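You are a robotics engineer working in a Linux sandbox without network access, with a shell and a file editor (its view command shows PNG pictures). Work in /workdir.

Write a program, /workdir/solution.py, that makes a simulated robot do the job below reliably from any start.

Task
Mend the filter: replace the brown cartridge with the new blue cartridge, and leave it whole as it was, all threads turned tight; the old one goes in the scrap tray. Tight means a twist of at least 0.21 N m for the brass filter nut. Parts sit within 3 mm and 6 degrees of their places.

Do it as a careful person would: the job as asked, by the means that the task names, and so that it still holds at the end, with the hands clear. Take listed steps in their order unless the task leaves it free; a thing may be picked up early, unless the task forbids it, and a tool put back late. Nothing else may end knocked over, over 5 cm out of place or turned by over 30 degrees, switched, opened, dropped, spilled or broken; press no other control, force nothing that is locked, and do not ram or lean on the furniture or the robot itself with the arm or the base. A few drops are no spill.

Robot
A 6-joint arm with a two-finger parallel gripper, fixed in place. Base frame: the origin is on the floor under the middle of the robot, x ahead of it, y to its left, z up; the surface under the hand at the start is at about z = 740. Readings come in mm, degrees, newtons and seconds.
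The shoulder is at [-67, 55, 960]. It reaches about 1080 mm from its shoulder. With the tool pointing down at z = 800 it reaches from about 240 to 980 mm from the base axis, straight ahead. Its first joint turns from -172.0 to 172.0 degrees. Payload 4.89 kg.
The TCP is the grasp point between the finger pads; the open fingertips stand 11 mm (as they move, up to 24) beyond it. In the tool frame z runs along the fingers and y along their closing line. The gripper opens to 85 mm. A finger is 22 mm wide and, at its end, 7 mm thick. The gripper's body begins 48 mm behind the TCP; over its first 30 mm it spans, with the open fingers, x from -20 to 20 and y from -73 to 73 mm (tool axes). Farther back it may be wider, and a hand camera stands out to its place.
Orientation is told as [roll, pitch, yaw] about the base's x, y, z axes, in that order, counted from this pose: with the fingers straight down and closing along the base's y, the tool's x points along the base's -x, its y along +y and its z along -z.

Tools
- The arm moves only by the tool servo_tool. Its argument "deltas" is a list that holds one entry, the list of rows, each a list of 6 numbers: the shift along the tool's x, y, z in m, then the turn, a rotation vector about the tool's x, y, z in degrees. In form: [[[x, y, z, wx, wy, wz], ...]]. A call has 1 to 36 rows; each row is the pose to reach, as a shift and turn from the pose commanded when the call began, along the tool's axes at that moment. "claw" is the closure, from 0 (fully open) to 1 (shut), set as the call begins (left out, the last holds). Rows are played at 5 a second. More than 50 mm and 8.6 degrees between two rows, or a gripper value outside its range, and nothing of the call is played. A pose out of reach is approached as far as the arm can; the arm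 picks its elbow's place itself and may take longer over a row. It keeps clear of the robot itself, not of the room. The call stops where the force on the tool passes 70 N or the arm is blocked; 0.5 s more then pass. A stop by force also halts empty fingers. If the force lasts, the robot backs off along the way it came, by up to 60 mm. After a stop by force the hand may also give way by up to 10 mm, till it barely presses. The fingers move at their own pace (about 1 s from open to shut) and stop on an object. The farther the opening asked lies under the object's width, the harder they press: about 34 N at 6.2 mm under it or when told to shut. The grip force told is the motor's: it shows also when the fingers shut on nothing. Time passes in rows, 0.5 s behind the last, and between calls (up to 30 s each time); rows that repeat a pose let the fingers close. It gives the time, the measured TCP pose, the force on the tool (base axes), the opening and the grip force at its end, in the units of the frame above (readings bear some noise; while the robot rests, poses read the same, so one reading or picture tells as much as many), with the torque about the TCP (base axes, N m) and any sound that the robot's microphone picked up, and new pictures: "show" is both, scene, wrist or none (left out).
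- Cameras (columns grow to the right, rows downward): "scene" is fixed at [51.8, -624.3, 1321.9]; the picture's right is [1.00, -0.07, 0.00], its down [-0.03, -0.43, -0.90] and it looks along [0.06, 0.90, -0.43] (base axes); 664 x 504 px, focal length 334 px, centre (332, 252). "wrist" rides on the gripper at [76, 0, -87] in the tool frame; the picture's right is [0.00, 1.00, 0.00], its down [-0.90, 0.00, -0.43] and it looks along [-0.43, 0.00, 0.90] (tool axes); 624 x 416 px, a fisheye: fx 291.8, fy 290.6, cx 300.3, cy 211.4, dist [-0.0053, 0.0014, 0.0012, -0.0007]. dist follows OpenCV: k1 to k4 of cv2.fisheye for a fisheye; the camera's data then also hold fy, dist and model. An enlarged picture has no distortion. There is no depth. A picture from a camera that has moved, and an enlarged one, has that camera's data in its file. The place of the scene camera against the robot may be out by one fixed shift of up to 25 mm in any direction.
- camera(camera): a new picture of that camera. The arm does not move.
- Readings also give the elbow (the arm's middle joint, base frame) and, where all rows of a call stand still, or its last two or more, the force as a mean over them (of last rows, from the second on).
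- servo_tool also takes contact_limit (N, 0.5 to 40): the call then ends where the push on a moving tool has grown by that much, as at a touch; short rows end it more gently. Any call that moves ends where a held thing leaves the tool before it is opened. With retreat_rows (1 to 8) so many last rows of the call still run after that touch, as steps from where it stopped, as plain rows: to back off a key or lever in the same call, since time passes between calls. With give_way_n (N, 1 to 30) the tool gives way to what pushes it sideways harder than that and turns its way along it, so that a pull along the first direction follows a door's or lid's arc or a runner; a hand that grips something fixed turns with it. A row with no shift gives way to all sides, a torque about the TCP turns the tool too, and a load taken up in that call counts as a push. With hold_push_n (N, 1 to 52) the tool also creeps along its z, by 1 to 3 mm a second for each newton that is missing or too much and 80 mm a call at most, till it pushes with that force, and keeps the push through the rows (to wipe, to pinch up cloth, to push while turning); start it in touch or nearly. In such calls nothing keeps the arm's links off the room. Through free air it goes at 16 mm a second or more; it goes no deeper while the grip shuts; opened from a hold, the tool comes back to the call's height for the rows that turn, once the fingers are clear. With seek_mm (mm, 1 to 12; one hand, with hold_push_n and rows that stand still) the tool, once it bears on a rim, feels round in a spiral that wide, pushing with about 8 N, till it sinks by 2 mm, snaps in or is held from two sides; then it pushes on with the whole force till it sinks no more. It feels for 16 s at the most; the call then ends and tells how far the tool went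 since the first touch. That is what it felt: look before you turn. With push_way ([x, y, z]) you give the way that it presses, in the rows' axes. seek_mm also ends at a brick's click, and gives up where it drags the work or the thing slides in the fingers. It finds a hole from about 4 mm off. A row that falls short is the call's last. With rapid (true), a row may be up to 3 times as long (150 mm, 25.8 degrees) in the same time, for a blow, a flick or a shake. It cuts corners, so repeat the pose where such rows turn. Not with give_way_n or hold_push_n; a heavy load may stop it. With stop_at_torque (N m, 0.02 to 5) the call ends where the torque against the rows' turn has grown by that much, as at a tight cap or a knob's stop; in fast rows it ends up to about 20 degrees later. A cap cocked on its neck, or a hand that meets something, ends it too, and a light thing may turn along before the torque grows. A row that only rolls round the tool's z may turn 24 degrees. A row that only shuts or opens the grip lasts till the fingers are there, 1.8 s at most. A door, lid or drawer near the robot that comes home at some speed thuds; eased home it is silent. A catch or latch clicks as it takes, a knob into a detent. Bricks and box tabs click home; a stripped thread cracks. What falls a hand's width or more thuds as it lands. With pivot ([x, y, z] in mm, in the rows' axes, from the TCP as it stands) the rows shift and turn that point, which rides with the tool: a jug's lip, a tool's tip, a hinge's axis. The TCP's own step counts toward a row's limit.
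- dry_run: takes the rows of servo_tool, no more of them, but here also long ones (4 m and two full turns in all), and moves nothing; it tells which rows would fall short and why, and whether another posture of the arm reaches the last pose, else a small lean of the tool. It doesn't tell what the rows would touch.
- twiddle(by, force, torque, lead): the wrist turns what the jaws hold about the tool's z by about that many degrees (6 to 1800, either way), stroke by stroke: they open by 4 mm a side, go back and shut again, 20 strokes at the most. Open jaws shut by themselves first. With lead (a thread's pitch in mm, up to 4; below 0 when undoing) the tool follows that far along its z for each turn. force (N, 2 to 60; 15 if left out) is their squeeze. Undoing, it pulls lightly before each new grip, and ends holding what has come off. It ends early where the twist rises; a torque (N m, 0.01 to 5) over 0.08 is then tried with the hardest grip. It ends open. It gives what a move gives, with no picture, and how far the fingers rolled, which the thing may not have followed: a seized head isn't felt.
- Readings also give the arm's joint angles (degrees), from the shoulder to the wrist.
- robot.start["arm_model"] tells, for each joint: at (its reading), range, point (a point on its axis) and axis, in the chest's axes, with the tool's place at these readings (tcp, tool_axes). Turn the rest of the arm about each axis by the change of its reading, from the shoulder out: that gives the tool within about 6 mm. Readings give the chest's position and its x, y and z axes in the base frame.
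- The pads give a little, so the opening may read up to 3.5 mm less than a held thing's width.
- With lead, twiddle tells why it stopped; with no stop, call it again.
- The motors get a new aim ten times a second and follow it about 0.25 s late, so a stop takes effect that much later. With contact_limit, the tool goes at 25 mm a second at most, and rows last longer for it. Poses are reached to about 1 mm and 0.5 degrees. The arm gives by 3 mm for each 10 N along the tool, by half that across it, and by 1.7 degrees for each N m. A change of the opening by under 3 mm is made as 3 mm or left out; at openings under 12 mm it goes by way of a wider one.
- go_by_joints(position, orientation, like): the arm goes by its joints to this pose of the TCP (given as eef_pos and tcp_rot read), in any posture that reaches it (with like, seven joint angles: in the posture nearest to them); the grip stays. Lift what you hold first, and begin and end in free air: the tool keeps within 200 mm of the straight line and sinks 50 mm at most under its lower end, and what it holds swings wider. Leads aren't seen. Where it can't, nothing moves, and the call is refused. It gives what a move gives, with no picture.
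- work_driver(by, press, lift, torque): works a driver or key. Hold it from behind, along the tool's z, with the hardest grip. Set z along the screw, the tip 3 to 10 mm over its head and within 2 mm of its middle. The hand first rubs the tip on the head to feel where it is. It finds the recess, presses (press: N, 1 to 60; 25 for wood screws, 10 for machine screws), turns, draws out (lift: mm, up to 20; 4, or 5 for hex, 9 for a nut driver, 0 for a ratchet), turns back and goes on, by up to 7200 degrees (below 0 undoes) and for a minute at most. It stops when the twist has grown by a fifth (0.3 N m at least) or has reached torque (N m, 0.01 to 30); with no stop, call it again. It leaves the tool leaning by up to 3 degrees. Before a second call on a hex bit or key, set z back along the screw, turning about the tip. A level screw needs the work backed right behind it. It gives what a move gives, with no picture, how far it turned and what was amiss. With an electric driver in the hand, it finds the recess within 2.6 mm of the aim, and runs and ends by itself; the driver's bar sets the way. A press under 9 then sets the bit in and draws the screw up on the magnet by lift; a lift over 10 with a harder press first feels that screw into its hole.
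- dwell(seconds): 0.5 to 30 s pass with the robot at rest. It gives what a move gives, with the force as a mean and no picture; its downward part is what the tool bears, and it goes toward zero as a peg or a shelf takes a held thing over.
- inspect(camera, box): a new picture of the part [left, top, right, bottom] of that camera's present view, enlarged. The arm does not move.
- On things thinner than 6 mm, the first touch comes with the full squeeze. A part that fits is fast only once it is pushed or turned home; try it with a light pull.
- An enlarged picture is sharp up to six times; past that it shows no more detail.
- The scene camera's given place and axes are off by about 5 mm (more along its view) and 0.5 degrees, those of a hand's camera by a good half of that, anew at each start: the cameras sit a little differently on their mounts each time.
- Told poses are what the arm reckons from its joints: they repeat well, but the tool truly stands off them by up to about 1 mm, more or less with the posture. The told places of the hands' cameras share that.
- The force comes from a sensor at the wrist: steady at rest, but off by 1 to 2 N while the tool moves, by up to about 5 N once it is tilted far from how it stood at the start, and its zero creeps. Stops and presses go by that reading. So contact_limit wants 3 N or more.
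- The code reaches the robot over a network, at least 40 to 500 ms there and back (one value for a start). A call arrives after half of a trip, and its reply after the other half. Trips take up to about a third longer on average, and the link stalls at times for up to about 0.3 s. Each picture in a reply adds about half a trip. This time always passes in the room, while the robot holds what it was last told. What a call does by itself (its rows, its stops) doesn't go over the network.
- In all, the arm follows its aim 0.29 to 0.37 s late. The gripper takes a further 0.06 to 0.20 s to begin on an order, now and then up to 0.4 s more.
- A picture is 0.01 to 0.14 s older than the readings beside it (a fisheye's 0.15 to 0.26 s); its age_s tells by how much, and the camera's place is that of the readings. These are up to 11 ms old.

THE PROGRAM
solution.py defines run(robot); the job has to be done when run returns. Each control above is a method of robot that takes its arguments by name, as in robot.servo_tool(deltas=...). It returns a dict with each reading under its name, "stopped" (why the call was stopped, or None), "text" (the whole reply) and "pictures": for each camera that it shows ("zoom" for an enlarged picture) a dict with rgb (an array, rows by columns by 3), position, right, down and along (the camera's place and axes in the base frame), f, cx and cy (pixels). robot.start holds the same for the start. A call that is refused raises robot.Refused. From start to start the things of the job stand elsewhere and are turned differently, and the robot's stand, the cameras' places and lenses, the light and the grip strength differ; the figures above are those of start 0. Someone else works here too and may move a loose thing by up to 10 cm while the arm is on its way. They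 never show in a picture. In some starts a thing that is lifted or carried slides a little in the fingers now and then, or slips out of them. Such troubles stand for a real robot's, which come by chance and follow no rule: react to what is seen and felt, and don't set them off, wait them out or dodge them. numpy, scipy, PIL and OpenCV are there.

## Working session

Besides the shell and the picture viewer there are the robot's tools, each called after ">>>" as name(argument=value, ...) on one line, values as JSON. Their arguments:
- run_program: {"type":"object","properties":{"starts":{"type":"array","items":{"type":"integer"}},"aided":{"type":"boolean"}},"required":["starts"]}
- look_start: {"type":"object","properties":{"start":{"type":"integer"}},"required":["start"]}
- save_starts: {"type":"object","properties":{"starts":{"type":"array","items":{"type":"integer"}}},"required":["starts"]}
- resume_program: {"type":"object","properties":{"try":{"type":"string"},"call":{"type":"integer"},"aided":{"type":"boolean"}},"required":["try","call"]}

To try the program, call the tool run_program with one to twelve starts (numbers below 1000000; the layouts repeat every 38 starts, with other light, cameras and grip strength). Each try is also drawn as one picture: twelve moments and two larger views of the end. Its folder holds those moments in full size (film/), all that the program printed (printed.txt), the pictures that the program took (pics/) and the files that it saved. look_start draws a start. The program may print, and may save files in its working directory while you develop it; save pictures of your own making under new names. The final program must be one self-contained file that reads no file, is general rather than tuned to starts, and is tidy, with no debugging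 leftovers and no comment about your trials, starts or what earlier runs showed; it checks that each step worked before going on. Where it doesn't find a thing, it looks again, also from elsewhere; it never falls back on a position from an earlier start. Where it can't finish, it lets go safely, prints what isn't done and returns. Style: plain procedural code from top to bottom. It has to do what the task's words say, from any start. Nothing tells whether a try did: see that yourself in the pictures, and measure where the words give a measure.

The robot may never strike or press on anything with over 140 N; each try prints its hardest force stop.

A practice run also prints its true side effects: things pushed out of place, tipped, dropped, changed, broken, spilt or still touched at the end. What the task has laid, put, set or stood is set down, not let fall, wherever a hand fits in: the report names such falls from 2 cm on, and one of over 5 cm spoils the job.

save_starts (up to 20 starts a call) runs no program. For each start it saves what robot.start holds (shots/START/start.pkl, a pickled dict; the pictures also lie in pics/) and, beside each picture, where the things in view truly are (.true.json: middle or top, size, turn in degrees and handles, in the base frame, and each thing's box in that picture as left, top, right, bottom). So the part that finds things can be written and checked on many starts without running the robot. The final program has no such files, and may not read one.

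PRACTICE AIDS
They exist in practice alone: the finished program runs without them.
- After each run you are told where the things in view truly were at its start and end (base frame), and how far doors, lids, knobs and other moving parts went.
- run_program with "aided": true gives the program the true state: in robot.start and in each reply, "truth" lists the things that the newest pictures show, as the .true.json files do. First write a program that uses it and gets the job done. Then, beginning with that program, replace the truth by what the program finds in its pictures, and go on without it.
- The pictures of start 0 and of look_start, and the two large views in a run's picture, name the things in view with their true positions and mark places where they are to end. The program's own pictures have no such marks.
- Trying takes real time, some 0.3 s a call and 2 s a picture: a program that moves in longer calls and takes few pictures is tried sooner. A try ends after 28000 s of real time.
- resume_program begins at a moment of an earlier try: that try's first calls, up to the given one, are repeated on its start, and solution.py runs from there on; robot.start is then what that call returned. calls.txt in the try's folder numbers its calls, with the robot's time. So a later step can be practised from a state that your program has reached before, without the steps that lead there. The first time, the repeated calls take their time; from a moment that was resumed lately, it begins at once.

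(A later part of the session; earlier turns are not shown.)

```bash
cd /workdir && cat dev/build.sh && wc -l dev/core.py dev/hooks.py && sed -n 1,420p dev/core.py
```

```text
#!/bin/bash
cd /workdir; if [ "$1" = clean ]; then cp dev/core.py solution.py; else cat dev/core.py dev/hooks.py > solution.py; fi; python3 -m pyflakes dev/core.py 2>/dev/null; python3 -c "import runpy; runpy.run_path('solution.py')"; date
  938 dev/core.py
   47 dev/hooks.py
  985 total
"""Replace the cartridge of a water filter.

The filter is a stack on a fixed rod: cartridge, strainer disc, bowl, nut. The stack is taken
off and parked on the table, the old cartridge goes into the scrap tray, and the stack is built
up again on the new one. Lengths are in mm, angles in degrees, places in the base frame; a
part's place is the middle of its top face.
"""
from collections import namedtuple
from types import SimpleNamespace

import cv2
import numpy as np
from scipy.optimize import least_squares
from scipy.spatial.transform import Rotation

UP = np.array([0.0, 0.0, 1.0])
FINGERS_DOWN = np.diag([-1.0, 1.0, -1.0])
TABLE_Z = 740.0          # about; felt exactly before the work begins
FULL_OPENING = 85.0
TIP_LENGTH = 23.1        # fingertips beyond the TCP, 40 mm open
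TRAVEL_HEIGHT = 200.0    # TCP over the table: the empty hand clears everything
HOVER = 45.0             # TCP over its grasp while a part is looked at
ROD_HEIGHT = 158.0
LOOSE_NUT_HEIGHT = 163.0  # top of the nut where it rests on the start of the thread
PITCH = 1.25
STROKE = 320.0
TIGHT = 0.21             # N m, as asked
TORQUE_AIM = 0.31        # N m, leaves room for the sensor's noise

# An edge is an arc round a part's axis: radius, depth under the top, middle and half span of
# the arc (0 faces the camera), rounding of the corner.
# A look is a patch of one colour: colour, radii, heights over the table, middle, half span.
NUT_EDGES = [(4.3, 0, 0, 174, 0), (15.15, 0.2, 180, 75, 0), (15.85, 9.1, 0, 60, 0)]
CAP_EDGES = [(27.45, 1.6, 180, 95, 1.5), (28.05, 4.3, 0, 65, 1)]
DISC_EDGES = [(4.6, 0, 0, 174, 0), (21, 1, 180, 95, 1), (22.05, 0.45, 0, 70, 0), (21.05, 15.3, 0, 70, 1)]
CARTRIDGE_EDGES = [(4.6, 0, 0, 174, 0), (19.95, 1.25, 180, 95, 1), (21, 9, 0, 60, 0),
                   (19.9, 66.75, 0, 60, 0), (20.1, 74, 0, 60, 1)]
FILTER_LOOKS = [("brass", (7, 11), (155,), 0, 150), ("brown", (20,), (62, 75, 88), 0, 25),
                ("grey", (34,), (8, 18, 28), 0, 60), ("grey", (39,), (4,), 0, 90),
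                ("wood", (125, 150), (0,), 0, 100)]
TRAY_LOOKS = [("red", (25, 40, 52), (4,), 0, 170), ("wood", (115, 130), (0,), 0, 170)]

# seat: height of the top when mounted; bore: depth under the top at which the rod enters;
# grasp: TCP over the top; leans: forward tilts of the hand that may be used to gain reach.
Part = namedtuple("Part", "width height seat bore grasp opening leans edges looks")
NUT, BOWL, DISC, OLD, NEW = "nut", "bowl", "strainer disc", "brown cartridge", "blue cartridge"
PARTS = {
    NUT: Part(30, 14.6, 155.6, 14.6, 11.3, 52, (0,), NUT_EDGES,
              [("brass", (8, 12), (14.6,), 0, 150), ("wood", (22, 27), (14.6,), 180, 90),
               ("wood", (26, 32), (0,), 0, 70)]),
    BOWL: Part(58, 105, 141, 5, -9, 85, (15, 25), [(4.6, 0, 0, 174, 0)] + CAP_EDGES,
               [("grey", (10, 17, 24), (105,), 0, 150), ("wood", (36, 43), (105,), 180, 100),
                ("wood", (36, 43), (105,), 0, 80)]),
    DISC: Part(44, 16, 135, 16, 8.5, 66, (0,), DISC_EDGES,
               [("brass", (11, 15, 19.5), (16,), 0, 150), ("wood", (29, 34), (16,), 180, 90),
                ("wood", (32, 38), (0,), 0, 70)]),
    OLD: Part(42, 75, 119, 75, -1, 66, (15, 25), CARTRIDGE_EDGES,
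              [("white", (9, 15), (75,), 0, 150), ("brown", (20,), (20, 35, 50), 0, 35),
               ("wood", (40, 50), (0,), 0, 70)]),
    NEW: Part(42, 75, 119, 75, -1, 66, (15, 25), CARTRIDGE_EDGES,
              [("blue", (20,), (20, 35, 50), 0, 35), ("white", (9, 15), (75,), 0, 150),
               ("wood", (40, 50), (0,), 0, 70)]),
}


class Mishap(Exception):
    """A step went wrong in a way that may be mended by trying it again."""


class Stuck(Exception):
    """The job cannot be finished."""


# ---------------------------------------------------------------- geometry

def unit(v):
    return v / np.linalg.norm(v, axis=-1, keepdims=True)


def turn(degrees):
    return Rotation.from_rotvec(degrees, degrees=True).as_matrix()


def ramp(x, zero, one):
    return np.clip((x - zero) / (one - zero), 0, 1)


def apart(a, b):
    """Level distance."""
    return np.linalg.norm((a - b)[..., :2], axis=-1)


def at_height(place, z):
    return np.array([place[0], place[1], z])


def ahead(heading):
    return turn(heading * UP)[:, 0]


def hand_axes(heading, lean):
    """Tool axes with the fingers leaning toward the heading and the camera behind them."""
    return turn(heading * UP) @ turn([0, -lean, 0]) @ FINGERS_DOWN


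def arm_heading(job, place):
    """Direction of the arm's plane when the hand is over a place."""
    out = place - job.first_joint
    return np.degrees(np.arctan2(out[1], out[0]) - np.arcsin(job.arm_offset / apart(place, job.first_joint)))


def table_grid(job, middle, reach, step):
    x, y = np.meshgrid(*[np.arange(-reach, reach + 0.1, step)] * 2)
    return np.stack([middle[0] + x, middle[1] + y, np.full(x.shape, job.table)], -1)


# ---------------------------------------------------------------- pictures

def camera_pose(picture, mount):
    """Place and axes (as rows) of a camera that sits off its told pose by `mount`."""
    axes = Rotation.from_matrix([picture["right"], picture["down"], picture["along"]]).as_matrix()
    return np.array(picture["position"]) + mount[:3] @ axes, turn(mount[3:]).T @ axes


def colour_maps(rgb):
    """How much each pixel looks like each material, from 0 to 1."""
    log = np.log(cv2.GaussianBlur(rgb.astype(np.float32), (0, 0), 0.7) + 4)
    red, yellow, light = log[..., 0] - log[..., 1], log[..., 1] - log[..., 2], np.exp(log.max(2))
    warm = red + yellow
    lit = ramp(light, 30, 45)
    neutral = ramp(abs(warm - 0.05), 0.45, 0.3)
    return {
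        "wood": ramp(warm, 0.38, 0.5) * ramp(red, 0.1, 0.17) * ramp(red, 0.62, 0.5) * ramp(yellow, 0.9, 0.72) * lit,
        "brass": ramp(yellow, 0.7, 0.95) * ramp(red, 0.75, 0.6) * lit,
        "brown": ramp(warm, 0.45, 0.7) * ramp(red, 0.2, 0.35) * lit,
        "red": ramp(red, 0.55, 0.75) * ramp(yellow, 0.65, 0.5) * lit,
        "blue": ramp(warm, -0.2, -0.45) * ramp(yellow, -0.1, -0.25) * lit,
        "grey": neutral * ramp(light, 150, 115) * lit,
        "white": neutral * ramp(light, 90, 125),
    }


def make_view(picture, mount=np.zeros(6)):
    eye, axes = camera_pose(picture, mount)
    smooth = cv2.GaussianBlur(picture["rgb"].astype(np.float32), (0, 0), 1.0)
    return {**picture, **colour_maps(picture["rgb"]), "eye": eye, "axes": axes, "smooth": smooth}


def project(view, points):
    q = (points - view["eye"]) @ view["axes"].T
    if view.get("model") == "fisheye":
        off = np.maximum(np.hypot(q[..., 0], q[..., 1]), 1e-9)
        angle = np.arctan2(off, q[..., 2])
        scale = angle * np.polyval([*view["dist"][::-1], 1.0], angle ** 2) / off
    else:
        scale = 1 / np.maximum(q[..., 2], 1e-3)
    return np.stack([view["cx"] + view["f"] * q[..., 0] * scale,
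                     view["cy"] + view.get("fy", view["f"]) * q[..., 1] * scale], -1)


def sample(view, layer, points):
    """Values of one of the view's layers where the points appear; 0 outside the picture."""
    image = view[layer]
    pixels = np.clip(project(view, points) - 0.5, -10, 5000).astype(np.float32).reshape(-1, 2)
    padded = np.pad(pixels, ((0, -len(pixels) % 1000), (0, 0))).reshape(-1, 1000, 2)
    values = cv2.remap(image, padded, None, cv2.INTER_LINEAR).reshape(-1, *image.shape[2:])
    return values[:len(pixels)].reshape(points.shape[:-1] + image.shape[2:])


def likeness(view, looks, spots):
    """How well a thing standing at each spot would match the picture's colours."""
    toward = unit((view["eye"] - spots) * [1, 1, 0] + [1e-6, 0, 0])
    side = np.cross(UP, toward)
    score = np.ones(len(spots))
    for colour, radii, heights, middle, half in looks:
        left = np.flatnonzero(score > 0.005)
        if len(left) == 0:
            break
        angles = np.radians(middle + half * np.linspace(-1, 1, 7))
        r, h, a = (g.reshape(1, -1, 1) for g in np.meshgrid(radii, heights, angles))
        points = spots[left, None] + r * (np.cos(a) * toward[left, None] + np.sin(a) * side[left, None]) + h * UP
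        score[left] *= sample(view, colour, points).mean(1)
    return score


def best_spot(job, view, looks, middle, reach):
    """The spot on the table that matches best, and how well."""
    grid = table_grid(job, middle, reach, 3 if reach < 400 else 5)
    score = likeness(view, looks, grid.reshape(-1, 3)).reshape(grid.shape[:2])
    score = cv2.GaussianBlur(score, (0, 0), 0.8)
    return grid[np.unravel_index(np.argmax(score), score.shape)], score.max()


def outline(view, edges, top, axis):
    """Points on a part's visible edges, with the directions across and along the edges."""
    toward = view["eye"] - top
    toward = unit(toward - axis * (toward @ axis))
    side = np.cross(axis, toward)
    arcs = []
    for radius, depth, middle, half, rounding in edges:
        angle = np.radians(middle + half * np.linspace(-1, 1, 28))[:, None]
        out = np.cos(angle) * toward + np.sin(angle) * side
        point = top - depth * axis + radius * out
        along = np.cross(axis, out)
        across = unit(np.cross(along, point - view["eye"]))
        across *= np.sign(np.sum(across * out, 1))[:, None]
        arcs.append((point + rounding * across, across, along))
    return [np.vstack(column) for column in zip(*arcs)]


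def edge_offsets(view, points, across, along, reach):
    """For each point: how far across the strongest colour step lies, and whether it is clear."""
    steps = np.arange(-reach - 0.15, reach + 0.16, 0.05)
    lines = points[:, None] + steps[:, None] * across[:, None]
    colour = sum(sample(view, "smooth", lines + s * along[:, None]) for s in (-0.3, 0, 0.3)) / 3
    change = np.linalg.norm(colour[:, 6:] - colour[:, :-6], axis=2) / (colour.mean((1, 2))[:, None] + 20)
    steps = steps[3:-3]
    best = np.argmax(change * np.exp(-(steps / reach) ** 2), 1)
    return steps[best], change[np.arange(len(best)), best] > 0.04


def fit_part(view, edges, top, axis, shifts, hinge=None, swing=0):
    """Fit a part's edges to a close-up. The top is sought among the shifts; with a hinge, the
    axis may also swing about that direction. Gives top, axis and the share of edges found."""
    trials = []
    for angle in np.arange(-swing, swing + 0.1, 1.5):
        swung = axis if hinge is None else turn(angle * hinge) @ axis
        points, across, _ = (a[::2] for a in outline(view, edges, top, swung))
        outer, inner = (sample(view, "smooth", points + shifts[:, None] + s * across) for s in (0.7, -0.7))
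        contrast = np.linalg.norm(outer - inner, axis=2) / ((outer + inner).mean(2) / 2 + 20)
        score = np.minimum(contrast * (np.minimum(outer, inner).max(2) > 0), 0.3).mean(1)
        trials.append((score.max(), top + shifts[np.argmax(score)], swung))
    _, top, axis = max(trials, key=lambda trial: trial[0])
    for reach in (1.5, 1.2, 0.9, 0.7, 0.6, 0.6):
        points, across, along = outline(view, edges, top, axis)
        offset, clear = edge_offsets(view, points, across, along, reach)
        swept = np.zeros_like(points) if hinge is None else np.radians(np.cross(hinge, points - top))
        slopes = np.c_[across, np.sum(swept * across, 1)]
        weighted = slopes.T * clear / (1 + (3 * offset / reach) ** 2)
        step = np.linalg.solve(weighted @ slopes + 0.003 * np.eye(4), weighted @ offset)
        top = top + step[:3]
        axis = axis if hinge is None else turn(step[3] * hinge) @ axis
    return top, axis, np.mean(clear & (abs(offset) < 0.3))


def shift_grid(*ranges):
    """All sums of 1 mm steps along directions, each given as (direction, from, to)."""
    shifts = np.zeros((1, 3))
    for direction, low, high in ranges:
        shifts = (shifts[:, None] + np.arange(low, high + 0.1)[:, None] * np.array(direction)).reshape(-1, 3)
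    return shifts


def level_shifts(reach, low=0, high=0):
    return shift_grid(([1, 0, 0], -reach, reach), ([0, 1, 0], -reach, reach), (UP, low, high))


def look(job):
    return make_view(job.robot.camera(camera="wrist")["pictures"]["wrist"], job.mount)


def close_up(job, top, radius, height):
    """An enlarged wrist picture of an upright cylinder."""
    position, axes = pose(job)
    lens = {**job.lens, "eye": position + axes @ job.lens_place, "axes": job.lens_axes @ axes.T}
    angle = np.linspace(0, 2 * np.pi, 16)[:, None]
    rim = top + radius * np.hstack([np.cos(angle), np.sin(angle), 0 * angle])
    pixels = project(lens, np.vstack([rim, rim - height * UP]))
    size = np.array(lens["rgb"].shape[1::-1])
    half = min(np.ptp(pixels, axis=0).max() / 2, size.min() / 2 - 1)
    middle = np.clip((pixels.min(0) + pixels.max(0)) / 2, half, size - half)
    box = [int(v) for v in (*(middle - half), *(middle + half))]
    return make_view(job.robot.inspect(camera="wrist", box=box)["pictures"]["zoom"], job.mount)


def see_standing(job, name, top, reach, low=0, high=0):
    """Where an upright part near `top` stands, or None if it is not there."""
    part = PARTS[name]
    view = close_up(job, top + high * UP, part.width / 2 + reach + 6, part.edges[-1][1] + high - low + 4)
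    seen, _, found = fit_part(view, part.edges, top, UP, level_shifts(reach, low, high))
    own_colours = [patch for patch in part.looks if patch[0] not in ("wood", "white")]
    colour = likeness(view, own_colours, (seen - part.height * UP)[None])[0]
    return seen if found > 0.55 and colour > 0.3 else None


# ---------------------------------------------------------------- moves

def pose(job):
    tilt = Rotation.from_euler("xyz", job.reading["tcp_rot"], degrees=True).as_matrix()
    return np.array(job.reading["eef_pos"], float), tilt @ FINGERS_DOWN


def held_top(job):
    position, axes = pose(job)
    return position + axes @ job.grip_top


def play(job, rows, **options):
    """Play rows and tell whether they were stopped. Notices a part that left the fingers."""
    job.reading = job.robot.servo_tool(deltas=[[[float(v) for v in row] for row in rows]], **options)
    name = job.held
    if name and job.reading["finger_gap"] < PARTS[name].width - 5:
        job.places[name] = resting_place(job, name, held_top(job))
        job.held = None
        raise Mishap(f"the {name} slipped out of the fingers")
    return bool(job.reading["stopped"])


def row_to(job, position, axes):
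    here, now = pose(job)
    return np.r_[now.T @ (position - here) / 1000, Rotation.from_matrix(now.T @ axes).as_rotvec(degrees=True)]


def move(job, position, axes=None, step=40.0, **options):
    """Go straight to a pose; tells whether something stopped the move."""
    axes = pose(job)[1] if axes is None else axes
    for _ in range(12):
        row = row_to(job, position, axes)
        count = int(np.ceil(max(1, 1000 * np.linalg.norm(row[:3]) / step, np.linalg.norm(row[3:]) / 8)))
        rows = [row * k / count for k in range(1, min(count, 35) + 1)]
        stopped = play(job, rows + rows[-1:], **options)
        if stopped or count <= 35:
            break
    return stopped


def settle(job, position, axes):
    """Go to a pose in free air as exactly as the arm can."""
    for _ in range(4):
        if move(job, position, axes, step=20):
            raise Mishap("the hand was stopped on its way")
        miss = row_to(job, position, axes)
        if 1000 * np.linalg.norm(miss[:3]) < 0.65 and np.linalg.norm(miss[3:]) < 0.4:
            break


def feel_to(job, z, step=2.5, force=6):
    """Go straight up or down to a TCP height; tells whether a touch ended the move."""
    return move(job, at_height(pose(job)[0], z), step=step, contact_limit=force)


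def roll(job, by, advance=0.0, step=20.0, **options):
    """Turn about the fingers' axis (positive tightens) while advancing along it."""
    count = int(np.ceil(max(1, abs(by) / step)))
    rows = [np.array([0, 0, advance / 1000, 0, 0, by]) * k / count for k in range(1, count + 1)]
    return play(job, rows + rows[-1:], **options)


def wrist_angle(job):
    return job.reading["joint angles"][-1]


def set_opening(job, opening):
    play(job, [np.zeros(6)] * 2, claw=float(np.clip(1 - opening / FULL_OPENING, 0, 1)))


def safe_height(job):
    """TCP height at which the hand and what it holds pass over the rod."""
    if not job.held:
        return job.table + TRAVEL_HEIGHT
    return job.table + ROD_HEIGHT + 20 + PARTS[job.held].height + pose(job)[0][2] - held_top(job)[2]


def travel(job, position, axes, **options):
    """Rise to a safe height, then go over to a position at or above that height."""
    here, safe = pose(job)[0], safe_height(job)
    if here[2] < safe - 5 and apart(here, position) > 20:
        move(job, at_height(here, safe), step=20)
    if move(job, at_height(position, max(position[2], safe)), axes, step=30, **options):
        raise Mishap("the hand was stopped on its way")


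def in_reach(job, positions, axes):
    rows = [[float(v) for v in row_to(job, position, axes)] for position in positions]
    return "would fall short" not in job.robot.dry_run(deltas=[rows])


# ---------------------------------------------------------------- finding things

def lookout(job, place, back, height, lean, swing=0):
    """Take a wrist picture from above and `back` mm short of a place."""
    heading = arm_heading(job, place)
    back = max(back, apart(place, job.first_joint) - 860)
    position = at_height(place - back * ahead(heading + swing), job.table + height)
    travel(job, position, hand_axes(heading + swing, lean))
    return look(job)


def find_filter(job):
    """Find the filter and return a picture of the table round it."""
    start = [make_view(job.robot.start["pictures"][camera]) for camera in ("wrist", "scene")]
    home = pose(job)[0]
    for swing in (None, 0, 60, -60):
        if swing is not None:
            travel(job, home, hand_axes(arm_heading(job, home) + swing, 15))
            start = [look(job), make_view(job.robot.camera(camera="scene")["pictures"]["scene"])]
        for looks, enough in ((FILTER_LOOKS, 0.04), (PARTS[NEW].looks, 0.4), (TRAY_LOOKS, 0.5)):
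            hints = [best_spot(job, view, looks, np.zeros(3), 1100) for view in start]
            spot, score = max(hints, key=lambda hint: hint[1])
            for _ in range(2 if score > enough else 0):
                view = lookout(job, spot, 180, 380, 0)
                hint, (spot, score) = spot, best_spot(job, view, FILTER_LOOKS, spot, 450)
                if score < 0.1:
                    break
                if apart(spot, hint) < 90:
                    job.rod = spot
                    return view
    raise Stuck("the filter was not found")


def map_table(job, view):
    """Note the bare spots of the table, and the instruction board as an obstacle."""
    step = 5
    grid = table_grid(job, job.rod, 450, step)
    bare = cv2.blur(sample(view, "wood", grid), (3, 3)) > 0.5
    room = step * cv2.distanceTransform(np.pad(bare, 1).astype(np.uint8), cv2.DIST_L2, 5)[1:-1, 1:-1]
    job.bare_spots, job.bare_room = grid[room > 45], room[room > 45]
    paper = (sample(view, "white", grid) > 0.5) & (apart(grid, job.rod) > 60)
    paper = cv2.morphologyEx(paper.astype(np.uint8), cv2.MORPH_OPEN, np.ones((3, 3)))
    board = np.zeros_like(paper)
```

```bash
cd /workdir && sed -n 421,1000p dev/core.py; cat dev/hooks.py
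```

```text
    for contour in cv2.findContours(paper, cv2.RETR_EXTERNAL, cv2.CHAIN_APPROX_SIMPLE)[0]:
        hull = cv2.convexHull(contour)
        if cv2.contourArea(hull) * step ** 2 > 80 ** 2 and np.ptp(hull[:, 0], axis=0).max() * step > 100:
            patch = cv2.fillConvexPoly(np.zeros_like(paper), hull, 1)
            if apart(grid[patch > 0].mean(0), job.rod) < 420:
                board |= patch
    rise = np.minimum(2.7 * step * cv2.distanceTransform(board, cv2.DIST_L2, 5), 270)
    job.board = np.c_[grid[board > 0][:, :2], job.table + rise[board > 0], np.full(board.sum(), step)]


def survey(job):
    """Find the filter, the new cartridge, the tray and the room round them."""
    view = find_filter(job)
    job.heading = arm_heading(job, job.rod)
    map_table(job, view)
    for back, swing in ((None, 0), (280, 0), (200, 50), (200, -50), (60, 0)):
        if back is not None:
            view = lookout(job, job.rod, back, 380, 15, swing)
        spot, score = best_spot(job, view, PARTS[NEW].looks, job.rod, 500)
        if score > 0.3:
            job.places[NEW] = spot + PARTS[NEW].height * UP
        spot, score = best_spot(job, view, TRAY_LOOKS, job.rod, 600)
        if score > 0.4:
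            job.tray = spot
        if NEW in job.places and job.tray is not None:
            return
    raise Stuck("the blue cartridge or the scrap tray was not found")


def fit_mount(job, sightings, nut, z_doubt):
    """Solve for the wrist camera's true seat and the nut's place from several sightings."""
    def misfit(x):
        terms = [x[:3] / 3, x[3:6] / 0.4, [(x[8] - nut[2]) / z_doubt]]
        for view, seen in sightings:
            eye, axes = camera_pose(view, x[:6])
            ray = view["axes"] @ (seen - view["eye"])
            miss = axes @ (x[6:] - eye) - ray
            depth = miss @ unit(ray)
            terms += [(miss - depth * unit(ray)) / 0.15, [depth / 0.8]]
        return np.concatenate(terms)

    x = least_squares(misfit, np.r_[job.mount, nut], loss="soft_l1").x
    job.mount = x[:6]
    return x[6:]


def measure_filter(job):
    """Look at the nut from several sides and touch the bowl's cap: this gives the rod's place,
    the table's height and the way the wrist camera sits on its mount."""
    drop = PARTS[NUT].seat - PARTS[BOWL].seat
    edges = NUT_EDGES + [(radius, depth + drop, *arc) for radius, depth, *arc in CAP_EDGES]
    nut = job.rod + PARTS[NUT].seat * UP
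    sightings = []
    for swing, lean, back, above in ((0, 15, 50, 130), (0, 0, 0, 46), (115, 0, 0, 46), (0, 15, -10, 50),
                                     (-115, 0, 0, 46), (-50, 15, 40, 90), (50, 15, 40, 90)):
        if len(sightings) == 5:
            break
        heading = job.heading + swing
        travel(job, nut + above * UP - back * ahead(heading), hand_axes(heading, lean))
        reach = 8 if sightings else 16
        view = close_up(job, nut, 34 + reach, 20)
        seen, _, found = fit_part(view, edges, nut, UP, level_shifts(reach, -3, 3))
        if found > 0.55:
            sightings.append((view, seen))
            nut = fit_mount(job, sightings, at_height(seen, nut[2]), 1.0)
    if len(sightings) < 4:
        raise Stuck("the filter's nut could not be measured")

    cap = nut[2] - drop
    set_opening(job, 40)
    travel(job, nut, hand_axes(job.heading, 0))
    settle(job, at_height(nut, cap + TIP_LENGTH + 20), hand_axes(job.heading, 0))
    feel_to(job, cap + TIP_LENGTH + 6)
    touched = feel_to(job, cap + TIP_LENGTH - 8, step=1, force=3)
    felt = pose(job)[0][2] - TIP_LENGTH
    if not touched or abs(felt - cap) > 7:
        raise Stuck("the bowl's cap is not where it was seen")
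    job.table = felt - PARTS[BOWL].seat
    job.rod = at_height(fit_mount(job, sightings, at_height(nut, felt + drop), 0.05), job.table)
    for name in (NUT, BOWL, DISC, OLD):
        job.places[name] = job.rod + PARTS[name].seat * UP
    move(job, job.places[NUT] + HOVER * UP, step=20)


def on_rod(job, name):
    return apart(job.places[name], job.rod) < 12


def resting_place(job, name, above):
    """Where a part comes to stand if it sinks straight down."""
    if apart(above, job.rod) < 12:
        return job.rod + (LOOSE_NUT_HEIGHT if name == NUT else PARTS[name].seat) * UP
    return at_height(above, job.table + PARTS[name].height)


def note_moved_parts(job, view):
    """Follow the loose parts on the table that this picture shows."""
    for name, place in job.places.items():
        if name != job.held and name != OLD and not on_rod(job, name):
            spot, score = best_spot(job, view, PARTS[name].looks, place, 130)
            if score > 0.5:
                job.places[name] = spot + PARTS[name].height * UP


def free_spot(job):
    """A bare spot on the robot's side of the filter, well away from all things."""
    things = [job.rod, job.tray] + [place for name, place in job.places.items() if name != job.held]
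    spacing = np.min([apart(job.bare_spots, thing) for thing in things], axis=0)
    out = apart(job.bare_spots, job.first_joint)
    beyond = np.maximum(out - apart(job.rod, job.first_joint) + 50, 0) + np.maximum(420 - out, 0)
    crowding = np.maximum(170 - spacing, 0) + np.maximum(90 - job.bare_room, 0)
    return at_height(job.bare_spots[np.argmin(apart(job.bare_spots, job.rod) + 10 * (beyond + crowding))], job.table)


def find_tray(job):
    """The middle of the tray's floor, seen from above it."""
    for back, height, swing in ((30, 250, 0), (30, 250, 0), (120, 330, 0), (120, 330, 50), (120, 330, -50),
                                (30, 250, 0)):
        view = lookout(job, job.tray, back, height, job.lean, swing)
        grid = table_grid(job, job.tray, 260, 2)
        red = (sample(view, "red", grid + 15 * UP) > 0.5).astype(np.uint8)
        contours = cv2.findContours(red, cv2.RETR_EXTERNAL, cv2.CHAIN_APPROX_SIMPLE)[0]
        if not contours:
            continue
        (column, row), sides, _ = cv2.minAreaRect(max(contours, key=cv2.contourArea))
        sides = 2 * np.sort(sides)
        if sides[0] > 40:
            before, job.tray = job.tray, grid[int(row), int(column)]
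            if np.all(abs(sides - [120, 150]) < 18) and apart(before, job.tray) < 60:
                return job.tray + 4 * UP
    raise Stuck("the scrap tray was not found")


# ---------------------------------------------------------------- taking a part

def crowding(job, name, position, axes):
    """How far the open hand at this pose would come too close to other things."""
    half = PARTS[name].opening / 2
    balls = [(0, 0, -75, 36), (0, 0, -140, 48), (82, 0, -100, 34)]
    for side in (1, -1):
        balls += [(0, side * (half + 6), 8, 13), (0, side * (half + 16), -25, 18), (0, side * 52, -60, 24)]
    balls = np.array(balls, float)
    posts = [(*job.rod[:2], job.table + ROD_HEIGHT, 5), (*job.rod[:2], job.table + 45, 35)]
    posts += [(*place, PARTS[other].width / 2) for other, place in job.places.items() if other != name]
    posts = np.vstack([posts, job.board])
    middles = (position + balls[:, :3] @ axes.T)[:, None]
    gaps = np.maximum(apart(middles, posts[:, :3]) - posts[:, 3], middles[..., 2] - posts[:, 2]).min(1) - balls[:, 3]
    return np.maximum(15 - gaps, 0).sum()


def choose_grasp(job, name):
    """Hand axes that reach the part, can lift it, and keep best clear of its neighbours."""
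    part = PARTS[name]
    grasp = job.places[name] + part.grasp * UP
    lifted = at_height(grasp, job.table + ROD_HEIGHT + 20 + part.height + part.grasp)
    swings = [0] if on_rod(job, name) else range(-120, 121, 15)
    options = [(crowding(job, name, grasp, hand_axes(job.heading + swing, lean)) + abs(swing) / 20 + lean / 5,
                swing, lean) for swing in swings for lean in part.leans]
    for _, swing, lean in sorted(options):
        if in_reach(job, [grasp, lifted + 8 * UP * (lean < part.leans[-1])], hand_axes(job.heading + swing, lean)):
            job.lean = lean
            return hand_axes(job.heading + swing, lean)
    raise Stuck(f"the {name} is out of reach")


def hover_over(job, name):
    """Bring the open hand over the part's last known place; tells whether it stands there."""
    part = PARTS[name]
    axes = choose_grasp(job, name)
    hover = job.places[name] + (part.grasp + HOVER) * UP
    travel(job, hover, axes, claw=1 - part.opening / FULL_OPENING)
    if pose(job)[0][2] > hover[2] + 5 and move(job, hover, axes, step=5, contact_limit=6):
        return False
    if on_rod(job, name):
        seen = see_standing(job, name, job.places[name], 3, -8, 16)
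    else:
        seen = see_standing(job, name, job.places[name], 12, -1, 4)
    if seen is not None:
        job.places[name] = seen
    return seen is not None


def locate(job, name):
    """Find a part and leave the hand hovering over it."""
    if on_rod(job, name) and hover_over(job, name):
        return
    last = job.places[name]
    for back, height, swing, reach in ((30, 230, 0, 130), (70, 330, 0, 250), (130, 330, 50, 300),
                                       (130, 330, -50, 300), (200, 380, 0, 450)):
        view = lookout(job, last, back, height, 15, swing)
        note_moved_parts(job, view)
        spot, score = best_spot(job, view, PARTS[name].looks, last, reach)
        if score > 0.2:
            job.places[name] = spot + PARTS[name].height * UP
            if hover_over(job, name):
                return
    raise Stuck(f"the {name} was not found standing")


def close_on(job, name):
    """Shut the fingers on a part whose place is known."""
    part = PARTS[name]
    set_opening(job, part.width - 12)
    if not -3.5 < job.reading["finger_gap"] - part.width < 4.5:
        raise Mishap(f"the fingers missed the {name}")
    position, axes = pose(job)
    job.held = name
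    job.grip_top = axes.T @ (job.places[name] - position) * [1, 0, 1]
    job.grip_axis = axes.T @ UP


def grasp(job, name):
    """Find a part, lower the hand round it and take hold."""
    part = PARTS[name]
    locate(job, name)
    axes = hand_axes(np.degrees(np.arctan2(-pose(job)[1][0, 1], pose(job)[1][1, 1])), job.lean)
    seated = on_rod(job, name)
    top = at_height(job.rod, job.places[name][2]) if seated else job.places[name]
    nominal = job.table + (part.seat if seated else part.height)
    if abs(top[2] - nominal) < 2.5:
        top = at_height(top, nominal)
    target = top + part.grasp * UP
    settle(job, target + 32 * UP, axes)
    move(job, target, axes, step=3, contact_limit=5)
    if pose(job)[0][2] > target[2] + 2.5:
        raise Mishap(f"the fingers met something over the {name}")
    job.places[name] = top
    if not seated:
        seen = see_standing(job, name, top, 6)
        if seen is None or apart(seen, top) > 4:
            raise Mishap(f"the {name} has been moved")
    close_on(job, name)


def release(job):
    name, job.held = job.held, None
    job.places[name] = held_top(job)
    set_opening(job, PARTS[name].opening)


def see_held(job):
    """Measure how the held part sits in the fingers."""
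    part = PARTS[job.held]
    position, axes = pose(job)
    top, axis = held_top(job), axes @ job.grip_axis
    forward = np.cross(axis, axes[:, 1])
    for reach, swing in ((4, 3), (14, 15)):
        view = close_up(job, top + 4 * UP, part.width / 2 + reach + 4, part.edges[-1][1] + 2 * reach + 8)
        shifts = shift_grid((forward, -reach, reach), (axis, -1.5 * reach, reach))
        seen, seen_axis, found = fit_part(view, part.edges, top, axis, shifts, axes[:, 1], swing)
        if found > 0.7:
            job.grip_top, job.grip_axis = axes.T @ (seen - position), axes.T @ seen_axis
            return True
    return False


def upright_pose(job, top, heading):
    """TCP position and axes that hold the part upright with its top at `top`."""
    job.lean = np.degrees(np.arctan2(-job.grip_axis[0], -job.grip_axis[2]))
    axes = hand_axes(heading, job.lean)
    return top - axes @ job.grip_top, axes


def lift(job):
    """Raise the held part until it clears the rod, and check how it hangs."""
    threaded = apart(held_top(job), job.rod) < 12
    for _ in range(4):
        if threaded:
            if feel_to(job, safe_height(job), step=5, force=15):
                raise Mishap(f"the {job.held} sticks on the rod")
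        else:
            move(job, at_height(pose(job)[0], safe_height(job)), step=12)
        see_held(job)
        if pose(job)[0][2] > safe_height(job) - 8:
            break


# ---------------------------------------------------------------- the nut

def regrip_nut(job, wrist, z):
    """Open, turn the wrist to an angle, and take the nut again centred on the rod."""
    release(job)
    job.places[NUT] = at_height(job.rod, z)
    roll(job, wrist - wrist_angle(job))
    centre_on_nut(job)


def centre_on_nut(job):
    axes = pose(job)[1]
    target = job.places[NUT] + PARTS[NUT].grasp * UP
    level = hand_axes(np.degrees(np.arctan2(-axes[0, 1], axes[1, 1])), 0)
    miss = row_to(job, target, level)
    if 1000 * np.linalg.norm(miss[:3]) > 0.8 or np.linalg.norm(miss[3:]) > 0.6:
        move(job, target, level)
    close_on(job, NUT)


def unscrew(job):
    """Turn the held nut back stroke by stroke until a light pull lifts it."""
    rise = PITCH * STROKE / 360
    for _ in range(16):
        regrip_nut(job, STROKE / 2, held_top(job)[2])
        roll(job, -STROKE, advance=-rise)
        before = pose(job)[0][2]
        roll(job, 0, advance=-4)
        if pose(job)[0][2] > before + 2:
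            roll(job, -wrist_angle(job), advance=-2)
            return
        roll(job, 0, advance=4)
    raise Stuck("the nut does not come off")


def twist(job):
    """Torque against tightening, N m."""
    return job.reading["wrist_torque"][2]


def creep_tight(job):
    """Turn on in small steps while the torque stays up; gives the most that two readings held."""
    most = last = 0.0
    slack = 0
    while most < TORQUE_AIM and slack < 5 and wrist_angle(job) < STROKE / 2 + 6:
        roll(job, 3.5, step=1.75)
        most, last = max(most, min(last, twist(job))), twist(job)
        slack = slack + 1 if last < 0.07 else 0
        if most > TIGHT + 0.03 and last < most - 0.1:
            break
    return most


def tighten(job):
    """Screw the nut, which rests on the rod, down onto the bowl and turn it tight."""
    seat = job.table + PARTS[NUT].seat
    grasp(job, NUT)
    for _ in range(16):
        regrip_nut(job, -STROKE / 2, max(held_top(job)[2], seat))
        while wrist_angle(job) < STROKE / 2 - 10:
            by = STROKE / 2 - wrist_angle(job)
            room = max(held_top(job)[2] - seat + 0.5, 0)
            if not roll(job, by, min(PITCH * by / 360, room), step=20 if room > 2.5 else 10, stop_at_torque=0.14):
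                break
            torque = creep_tight(job)
            if torque > TIGHT + 0.03 and held_top(job)[2] > seat + 1.5:
                unscrew(job)
                lift(job)
                raise Mishap("the nut binds before it is down")
            if torque > TIGHT + 0.03 and wrist_angle(job) < STROKE / 2 + 6 or torque >= TORQUE_AIM:
                release(job)
                return torque
    raise Mishap("the nut does not come tight")


# ---------------------------------------------------------------- putting a part

def stand_down(job, spot, heading):
    """Stand the held part on a surface, let go, and check that it stands."""
    name, part = job.held, PARTS[job.held]
    top = spot + part.height * UP
    travel(job, *upright_pose(job, top, heading))
    see_held(job)
    position, axes = upright_pose(job, top, heading)
    move(job, at_height(position, max(position[2] + 110, job.table + 140)), axes, step=20)
    if not move(job, position + 14 * UP, axes, step=5, contact_limit=6):
        feel_to(job, position[2] - 10, step=1.5, force=4)
    if abs(held_top(job)[2] - top[2]) > 3:
        see_held(job)
    if abs(held_top(job)[2] - top[2]) > 3:
        raise Mishap(f"the {name} did not come down on a bare surface")
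    release(job)
    move(job, pose(job)[0] + HOVER * UP, step=10)
    seen = see_standing(job, name, job.places[name], 6, -3, 3)
    if seen is None:
        raise Mishap(f"the {name} does not stand where it was put")
    job.places[name] = seen


def park(job):
    """Stand the held part on a free spot of the table."""
    spot = free_spot(job)
    for _ in range(3):
        travel(job, *upright_pose(job, spot, job.heading))
        note_moved_parts(job, look(job))
        others = [place for name, place in job.places.items() if name != job.held]
        if min(apart(spot, place) for place in others) > 140:
            break
        spot = free_spot(job)
    stand_down(job, spot, job.heading)


def discard(job):
    """Stand the held part in the middle of the scrap tray."""
    floor = find_tray(job)
    stand_down(job, floor, arm_heading(job, floor))


def thread_on(job):
    """Lower the held part over the rod onto its seat, let go, and check that it sits."""
    name, part = job.held, PARTS[job.held]
    seat = resting_place(job, name, job.rod)
    entry = job.table + ROD_HEIGHT + part.bore
    clear = job.table + ROD_HEIGHT + part.height + 8
    travel(job, *upright_pose(job, seat, job.heading))
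    for _ in range(4):
        see_held(job)
        settle(job, *upright_pose(job, at_height(seat, max(clear, held_top(job)[2] - 8)), job.heading))
        end = upright_pose(job, seat, job.heading)[0][2] - 5
        feel_to(job, end, force=8)
        if abs(held_top(job)[2] - entry) < 5:
            down = [float(v) for v in pose(job)[1].T @ -UP]
            play(job, [np.zeros(6)] * 3, hold_push_n=6, seek_mm=5, push_way=down)
            if seat[2] + 2 < held_top(job)[2] < entry - 4:
                feel_to(job, end, force=8)
        if abs(held_top(job)[2] - seat[2]) > 1.5:
            see_held(job)
        if held_top(job)[2] < seat[2] + 2:
            break
        lift(job)
    else:
        raise Mishap(f"the {name} does not go down over the rod")
    release(job)
    job.places[name] = seat
    move(job, seat + (part.grasp + HOVER) * UP, step=10)
    seen = see_standing(job, name, seat, 3, -6, 10)
    if seen is None or seen[2] > seat[2] + 2.5:
        raise Mishap(f"the {name} does not sit on its seat")


def screw_on(job):
    thread_on(job)
    torque = tighten(job)
    seat = job.rod + PARTS[NUT].seat * UP
    move(job, seat + (PARTS[NUT].grasp + HOVER) * UP, step=10)
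    roll(job, -wrist_angle(job))
    seen = see_standing(job, NUT, seat, 3, -4, 10)
    if seen is None or seen[2] > seat[2] + 2:
        raise Mishap("the nut is not down on the bowl")
    print(f"The nut is down and took {torque:.2f} N m.")


# ---------------------------------------------------------------- the job

def bring(job, name, put):
    """Take a part from where it is and put it by `put`, trying again after a mishap."""
    for _ in range(6):
        try:
            if not job.held:
                grasp(job, name)
                if name == NUT and on_rod(job, NUT):
                    unscrew(job)
            lift(job)
            put(job)
            return
        except Mishap as mishap:
            print(f"Trying again: {mishap}.")
            if not job.held:
                back_off(job, name)
    raise Stuck(f"the {name} could not be brought to its place")


def back_off(job, name):
    """Open the empty hand and raise it."""
    set_opening(job, PARTS[name].opening)
    here = pose(job)[0]
    move(job, at_height(here, max(here[2], safe_height(job))), step=10)
    roll(job, -wrist_angle(job))


def let_go(job):
    """Set down what is held, if anything, and take the hand away."""
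    try:
        if job.held and apart(held_top(job), job.rod) > 12:
            park(job)
    except (Mishap, Stuck) as trouble:
        print(f"While letting go: {trouble}.")
    if job.held:
        feel_to(job, job.table, force=5)
        release(job)
    here = pose(job)[0]
    move(job, at_height(here, max(here[2], safe_height(job))), step=10)


def new_job(robot):
    model = robot.start["arm_model"]
    first_joint = np.array(model["point"][0])
    job = SimpleNamespace(
        robot=robot, reading=robot.start, first_joint=first_joint,
        arm_offset=abs((np.array(model["tcp"]) - first_joint) @ model["axis"][1]),
        lens=robot.start["pictures"]["wrist"], mount=np.zeros(6),
        table=TABLE_Z, rod=None, tray=None, heading=0.0, lean=0.0, places={},
        held=None, grip_top=None, grip_axis=None)
    position, axes = pose(job)
    eye, camera_axes = camera_pose(job.lens, job.mount)
    job.lens_place, job.lens_axes = axes.T @ (eye - position), camera_axes @ axes
    return job


def run(robot):
    job = new_job(robot)
    steps = [(NUT, park, "take off the nut"),
             (BOWL, park, "take off the bowl"),
             (DISC, park, "take off the strainer disc"),
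             (OLD, discard, "put the brown cartridge in the scrap tray"),
             (NEW, thread_on, "fit the blue cartridge"),
             (DISC, thread_on, "refit the strainer disc"),
             (BOWL, thread_on, "refit the bowl"),
             (NUT, screw_on, "screw the nut tight")]
    try:
        survey(job)
        measure_filter(job)
        while steps:
            name, put, words = steps[0]
            bring(job, name, put)
            print(f"Done: {words}.")
            steps.pop(0)
        print("The filter is mended.")
    except (Mishap, Stuck, robot.Refused) as trouble:
        print(f"Stopped: {trouble}. Not done: {'; '.join(words for _, _, words in steps)}.")
    let_go(job)


# ================= development logging (not part of the final program)
import sys as _sys, time as _time
np.set_printoptions(precision=2, suppress=True, linewidth=220)
_T = {}
_J = []
def _truth(r):
    for t in r.get("truth", []) or []:
        if "centre" in t: _T[t["name"]] = t
_NAMES = {NUT: "brass filter nut", BOWL: "clear filter bowl", DISC: "strainer disc", OLD: OLD, NEW: NEW}
def _who(n=2, k=3):
    f = _sys._getframe(n); out = []
    while f and len(out) < k:
        if not f.f_code.co_name.startswith(("_", "<")) and f.f_code.co_name not in ("move","play"): out.append(f.f_code.co_name)
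        f = f.f_back
    return "<".join(out)
class _Bot:
    def __init__(s, r): s.r = r; s.start = r.start; s.Refused = r.Refused; s.n = 0; _truth(r.start)
    def __getattr__(s, name):
        f = getattr(s.r, name)
        def _call(**kw):
            r = f(**kw); s.n += 1; _truth(r)
            if name == "servo_tool":
                extra = [l for l in r["text"].split("\n") if l.split(":")[0] not in ("time","eef_pos","tcp_rot","wrist_force","wrist_torque","finger_gap","grasp_force","joint angles","elbow","chest position","chest axes","mean force","joints allow a turn about the tool's z of")]
                extra = [l.replace("the force on the tool changed by as much as was asked; the commanded pose now lies on the row's line, as far along as the tool got","touch")[:200] for l in extra]
                print(f"#{s.n} {r['time']} {_who()} p{r['eef_pos']} r{r['tcp_rot']} F{r.get('mean force', r['wrist_force'])} Tz{r['wrist_torque'][2]} g{r['finger_gap']}/{r['grasp_force']}", *extra)
            elif name == "dry_run" and "would fall short" in r: print(f"#{s.n} dry", r["text"][:120])
            elif name in ("camera", "inspect"): print(f"#{s.n} pic {_who()}")
            return r
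        return _call
_fit = fit_part
def fit_part(view, edges, top, axis, shifts, *a):
    t0 = _time.process_time(); r = _fit(view, edges, top, axis, shifts, *a)
    best = min(_T.values(), key=lambda t: np.linalg.norm(np.array(t["centre"]) + [0, 0, t["size"][2] / 2] - r[0]), default=None)
    tr = f"true {best['name'][:9]} {best['centre']} tilt {best['tilt']}" if best else ""
    print(f"   FIT {_who(1,4)} top {r[0]} d {r[0]-top} swing {np.degrees(np.arccos(min(1,r[1]@axis))):.2f} found {r[2]:.2f} cpu {_time.process_time()-t0:.1f} {tr}")
    return r
_bs = best_spot
def best_spot(job, view, looks, middle, reach):
    r = _bs(job, view, looks, middle, reach); print(f"   SPOT {looks[0][0]}/{looks[0][1]} {r[0]} {r[1]:.2f}"); return r
_mf = measure_filter
def measure_filter(job):
    _mf(job); print("   CAL mount", job.mount, "rod", job.rod, "heading", job.heading, "board pts", len(job.board))
_run = run
def run(robot):
    _run(_Bot(robot))
```

>>> run_program(starts=[1], aided=true)

```text
start 1: the program ran to its end; ended at 564 s after 301 calls; force stops 0; side effects: none; picture: runs/011_start1/film.png
truly, at the start (base frame, mm): blue cartridge middle [653.0, -146.0, 777.0], turned 44.0 degrees; strainer disc middle [735.0, 0.0, 867.0], turned -90.0 degrees; clear filter bowl middle [735.0, 0.0, 828.0], turned -90.0 degrees; brass filter nut middle [735.0, 0.0, 888.0], turned -90.0 degrees; brown cartridge middle [735.0, 0.0, 822.0], turned -90.0 degrees; scrap top [735.0, -350.0, 744.0], turned -90.0 degrees
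truly, at the end (base frame, mm): blue cartridge middle [735.0, 0.0, 822.0], turned 29.0 degrees; strainer disc middle [734.0, 0.0, 867.0], turned -88.0 degrees; clear filter bowl middle [734.0, 0.0, 828.0], turned -90.0 degrees; brass filter nut middle [735.0, 0.0, 888.0], turned 163.0 degrees; brown cartridge middle [736.0, -353.0, 781.0], turned -117.0 degrees; scrap top [735.0, -350.0, 744.0], turned -90.0 degrees; leaflet middle [959.0, 73.0, 873.0], turned -106.0 degrees; scrap tray middle [735.0, -350.0, 752.0], turned -90.0 degrees
1.1, 908.2] r[0.0, 0.1, -171.2] F[0.9, 0.3, -0.3] Tz-0.02 g32.0/36.1
#283 522.7 set_opening<release<regrip_nut p[735.6, 1.1, 908.2] r[0.0, 0.1, -171.2] F[0.94, 0.44, -0.26] Tz0.01 g52.6/0.0
#284 527.0 roll<regrip_nut<tighten p[735.6, 1.0, 908.4] r[-0.1, 0.1, 148.6] F[1.4, 0.2, -0.1] Tz0.01 g52.6/0.1
#285 528.7 set_opening<close_on<centre_on_nut p[735.3, 0.7, 908.6] r[0.0, 0.1, 148.6] F[0.63, -0.78, 0.18] Tz0.02 g31.6/36.4
#286 536.0 roll<tighten<screw_on p[735.4, 0.7, 907.5] r[0.0, 0.1, -171.6] F[0.7, -0.2, 0.2] Tz-0.02 g31.6/36.0
#287 537.5 set_opening<release<regrip_nut p[735.5, 0.7, 907.6] r[0.0, 0.1, -171.6] F[0.96, 0.19, 0.09] Tz0.01 g52.3/0.0
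#288 541.7 roll<regrip_nut<tighten p[735.4, 0.7, 907.5] r[-0.2, 0.2, 148.7] F[1.1, 0.1, 0.0] Tz0.0 g52.3/0.1
#289 543.4 set_opening<close_on<centre_on_nut p[735.3, 0.4, 907.7] r[-0.2, 0.2, 148.6] F[0.57, -0.63, 0.26] Tz0.0 g31.2/35.7
#290 549.5 roll<tighten<screw_on p[735.0, 0.6, 906.3] r[-0.2, 0.0, -106.8] F[0.7, 1.2, 0.5] Tz-0.13 g30.4/35.7 stopped in row 28: the torque grew by the amount asked; the commanded pose is now the measured one
#291 550.7 roll<creep_tight<tighten p[735.0, 0.6, 906.3] r[-0.2, 0.0, -109.7] F[0.6, 0.8, 0.7] Tz0.14 g30.4/35.7
#292 552.0 roll<creep_tight<tighten p[735.0, 0.6, 906.3] r[-0.2, 0.0, -113.2] F[2.7, 0.1, 0.2] Tz0.19 g30.4/35.4
#293 553.4 roll<creep_tight<tighten p[735.0, 0.6, 906.3] r[-0.1, 0.0, -116.6] F[2.1, 0.1, -0.3] Tz0.2 g30.4/36.0
#294 554.6 roll<creep_tight<tighten p[735.0, 0.7, 906.3] r[-0.1, 0.1, -119.9] F[2.9, -0.3, 0.3] Tz0.3 g30.4/35.9
#295 555.9 roll<creep_tight<tighten p[735.0, 0.7, 906.3] r[-0.1, 0.1, -123.3] F[1.3, 0.6, 0.9] Tz0.32 g30.4/35.7
#296 557.2 roll<creep_tight<tighten p[735.0, 0.8, 906.3] r[-0.1, 0.1, -126.5] F[2.2, -0.3, 0.4] Tz0.37 g30.4/36.4
#297 558.9 set_opening<release<tighten p[735.0, 0.8, 906.3] r[-0.2, 0.1, -127.6] F[0.76, 0.03, 0.16] Tz0.01 g52.3/0.0
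#298 560.9 screw_on<bring<run p[735.1, 0.5, 952.1] r[-0.1, 0.1, -127.6] F[0.9, 0.3, -0.5] Tz0.0 g52.3/0.1
#299 563.0 roll<screw_on<bring p[735.1, 0.5, 952.2] r[0.0, 0.1, -11.3] F[1.2, 0.6, -0.5] Tz0.01 g52.3/0.0
#300 pic close_up<see_standing<screw_on
   FIT fit_part<see_standing<screw_on<bring top [735.42   0.64 895.88] d [0.15 0.14 0.18] swing 0.00 found 0.98 cpu 0.0 true brass fil [735.0, 0.0, 888.0] tilt 0
The nut is down and took 0.32 N m.
Done: screw the nut tight.
The filter is mended.
#301 564.3 let_go<run<run p[735.1, 0.5, 952.2] r[0.0, 0.1, -11.4] F[1.31, 0.41, -0.66] Tz0.01 g52.3/0.1
```

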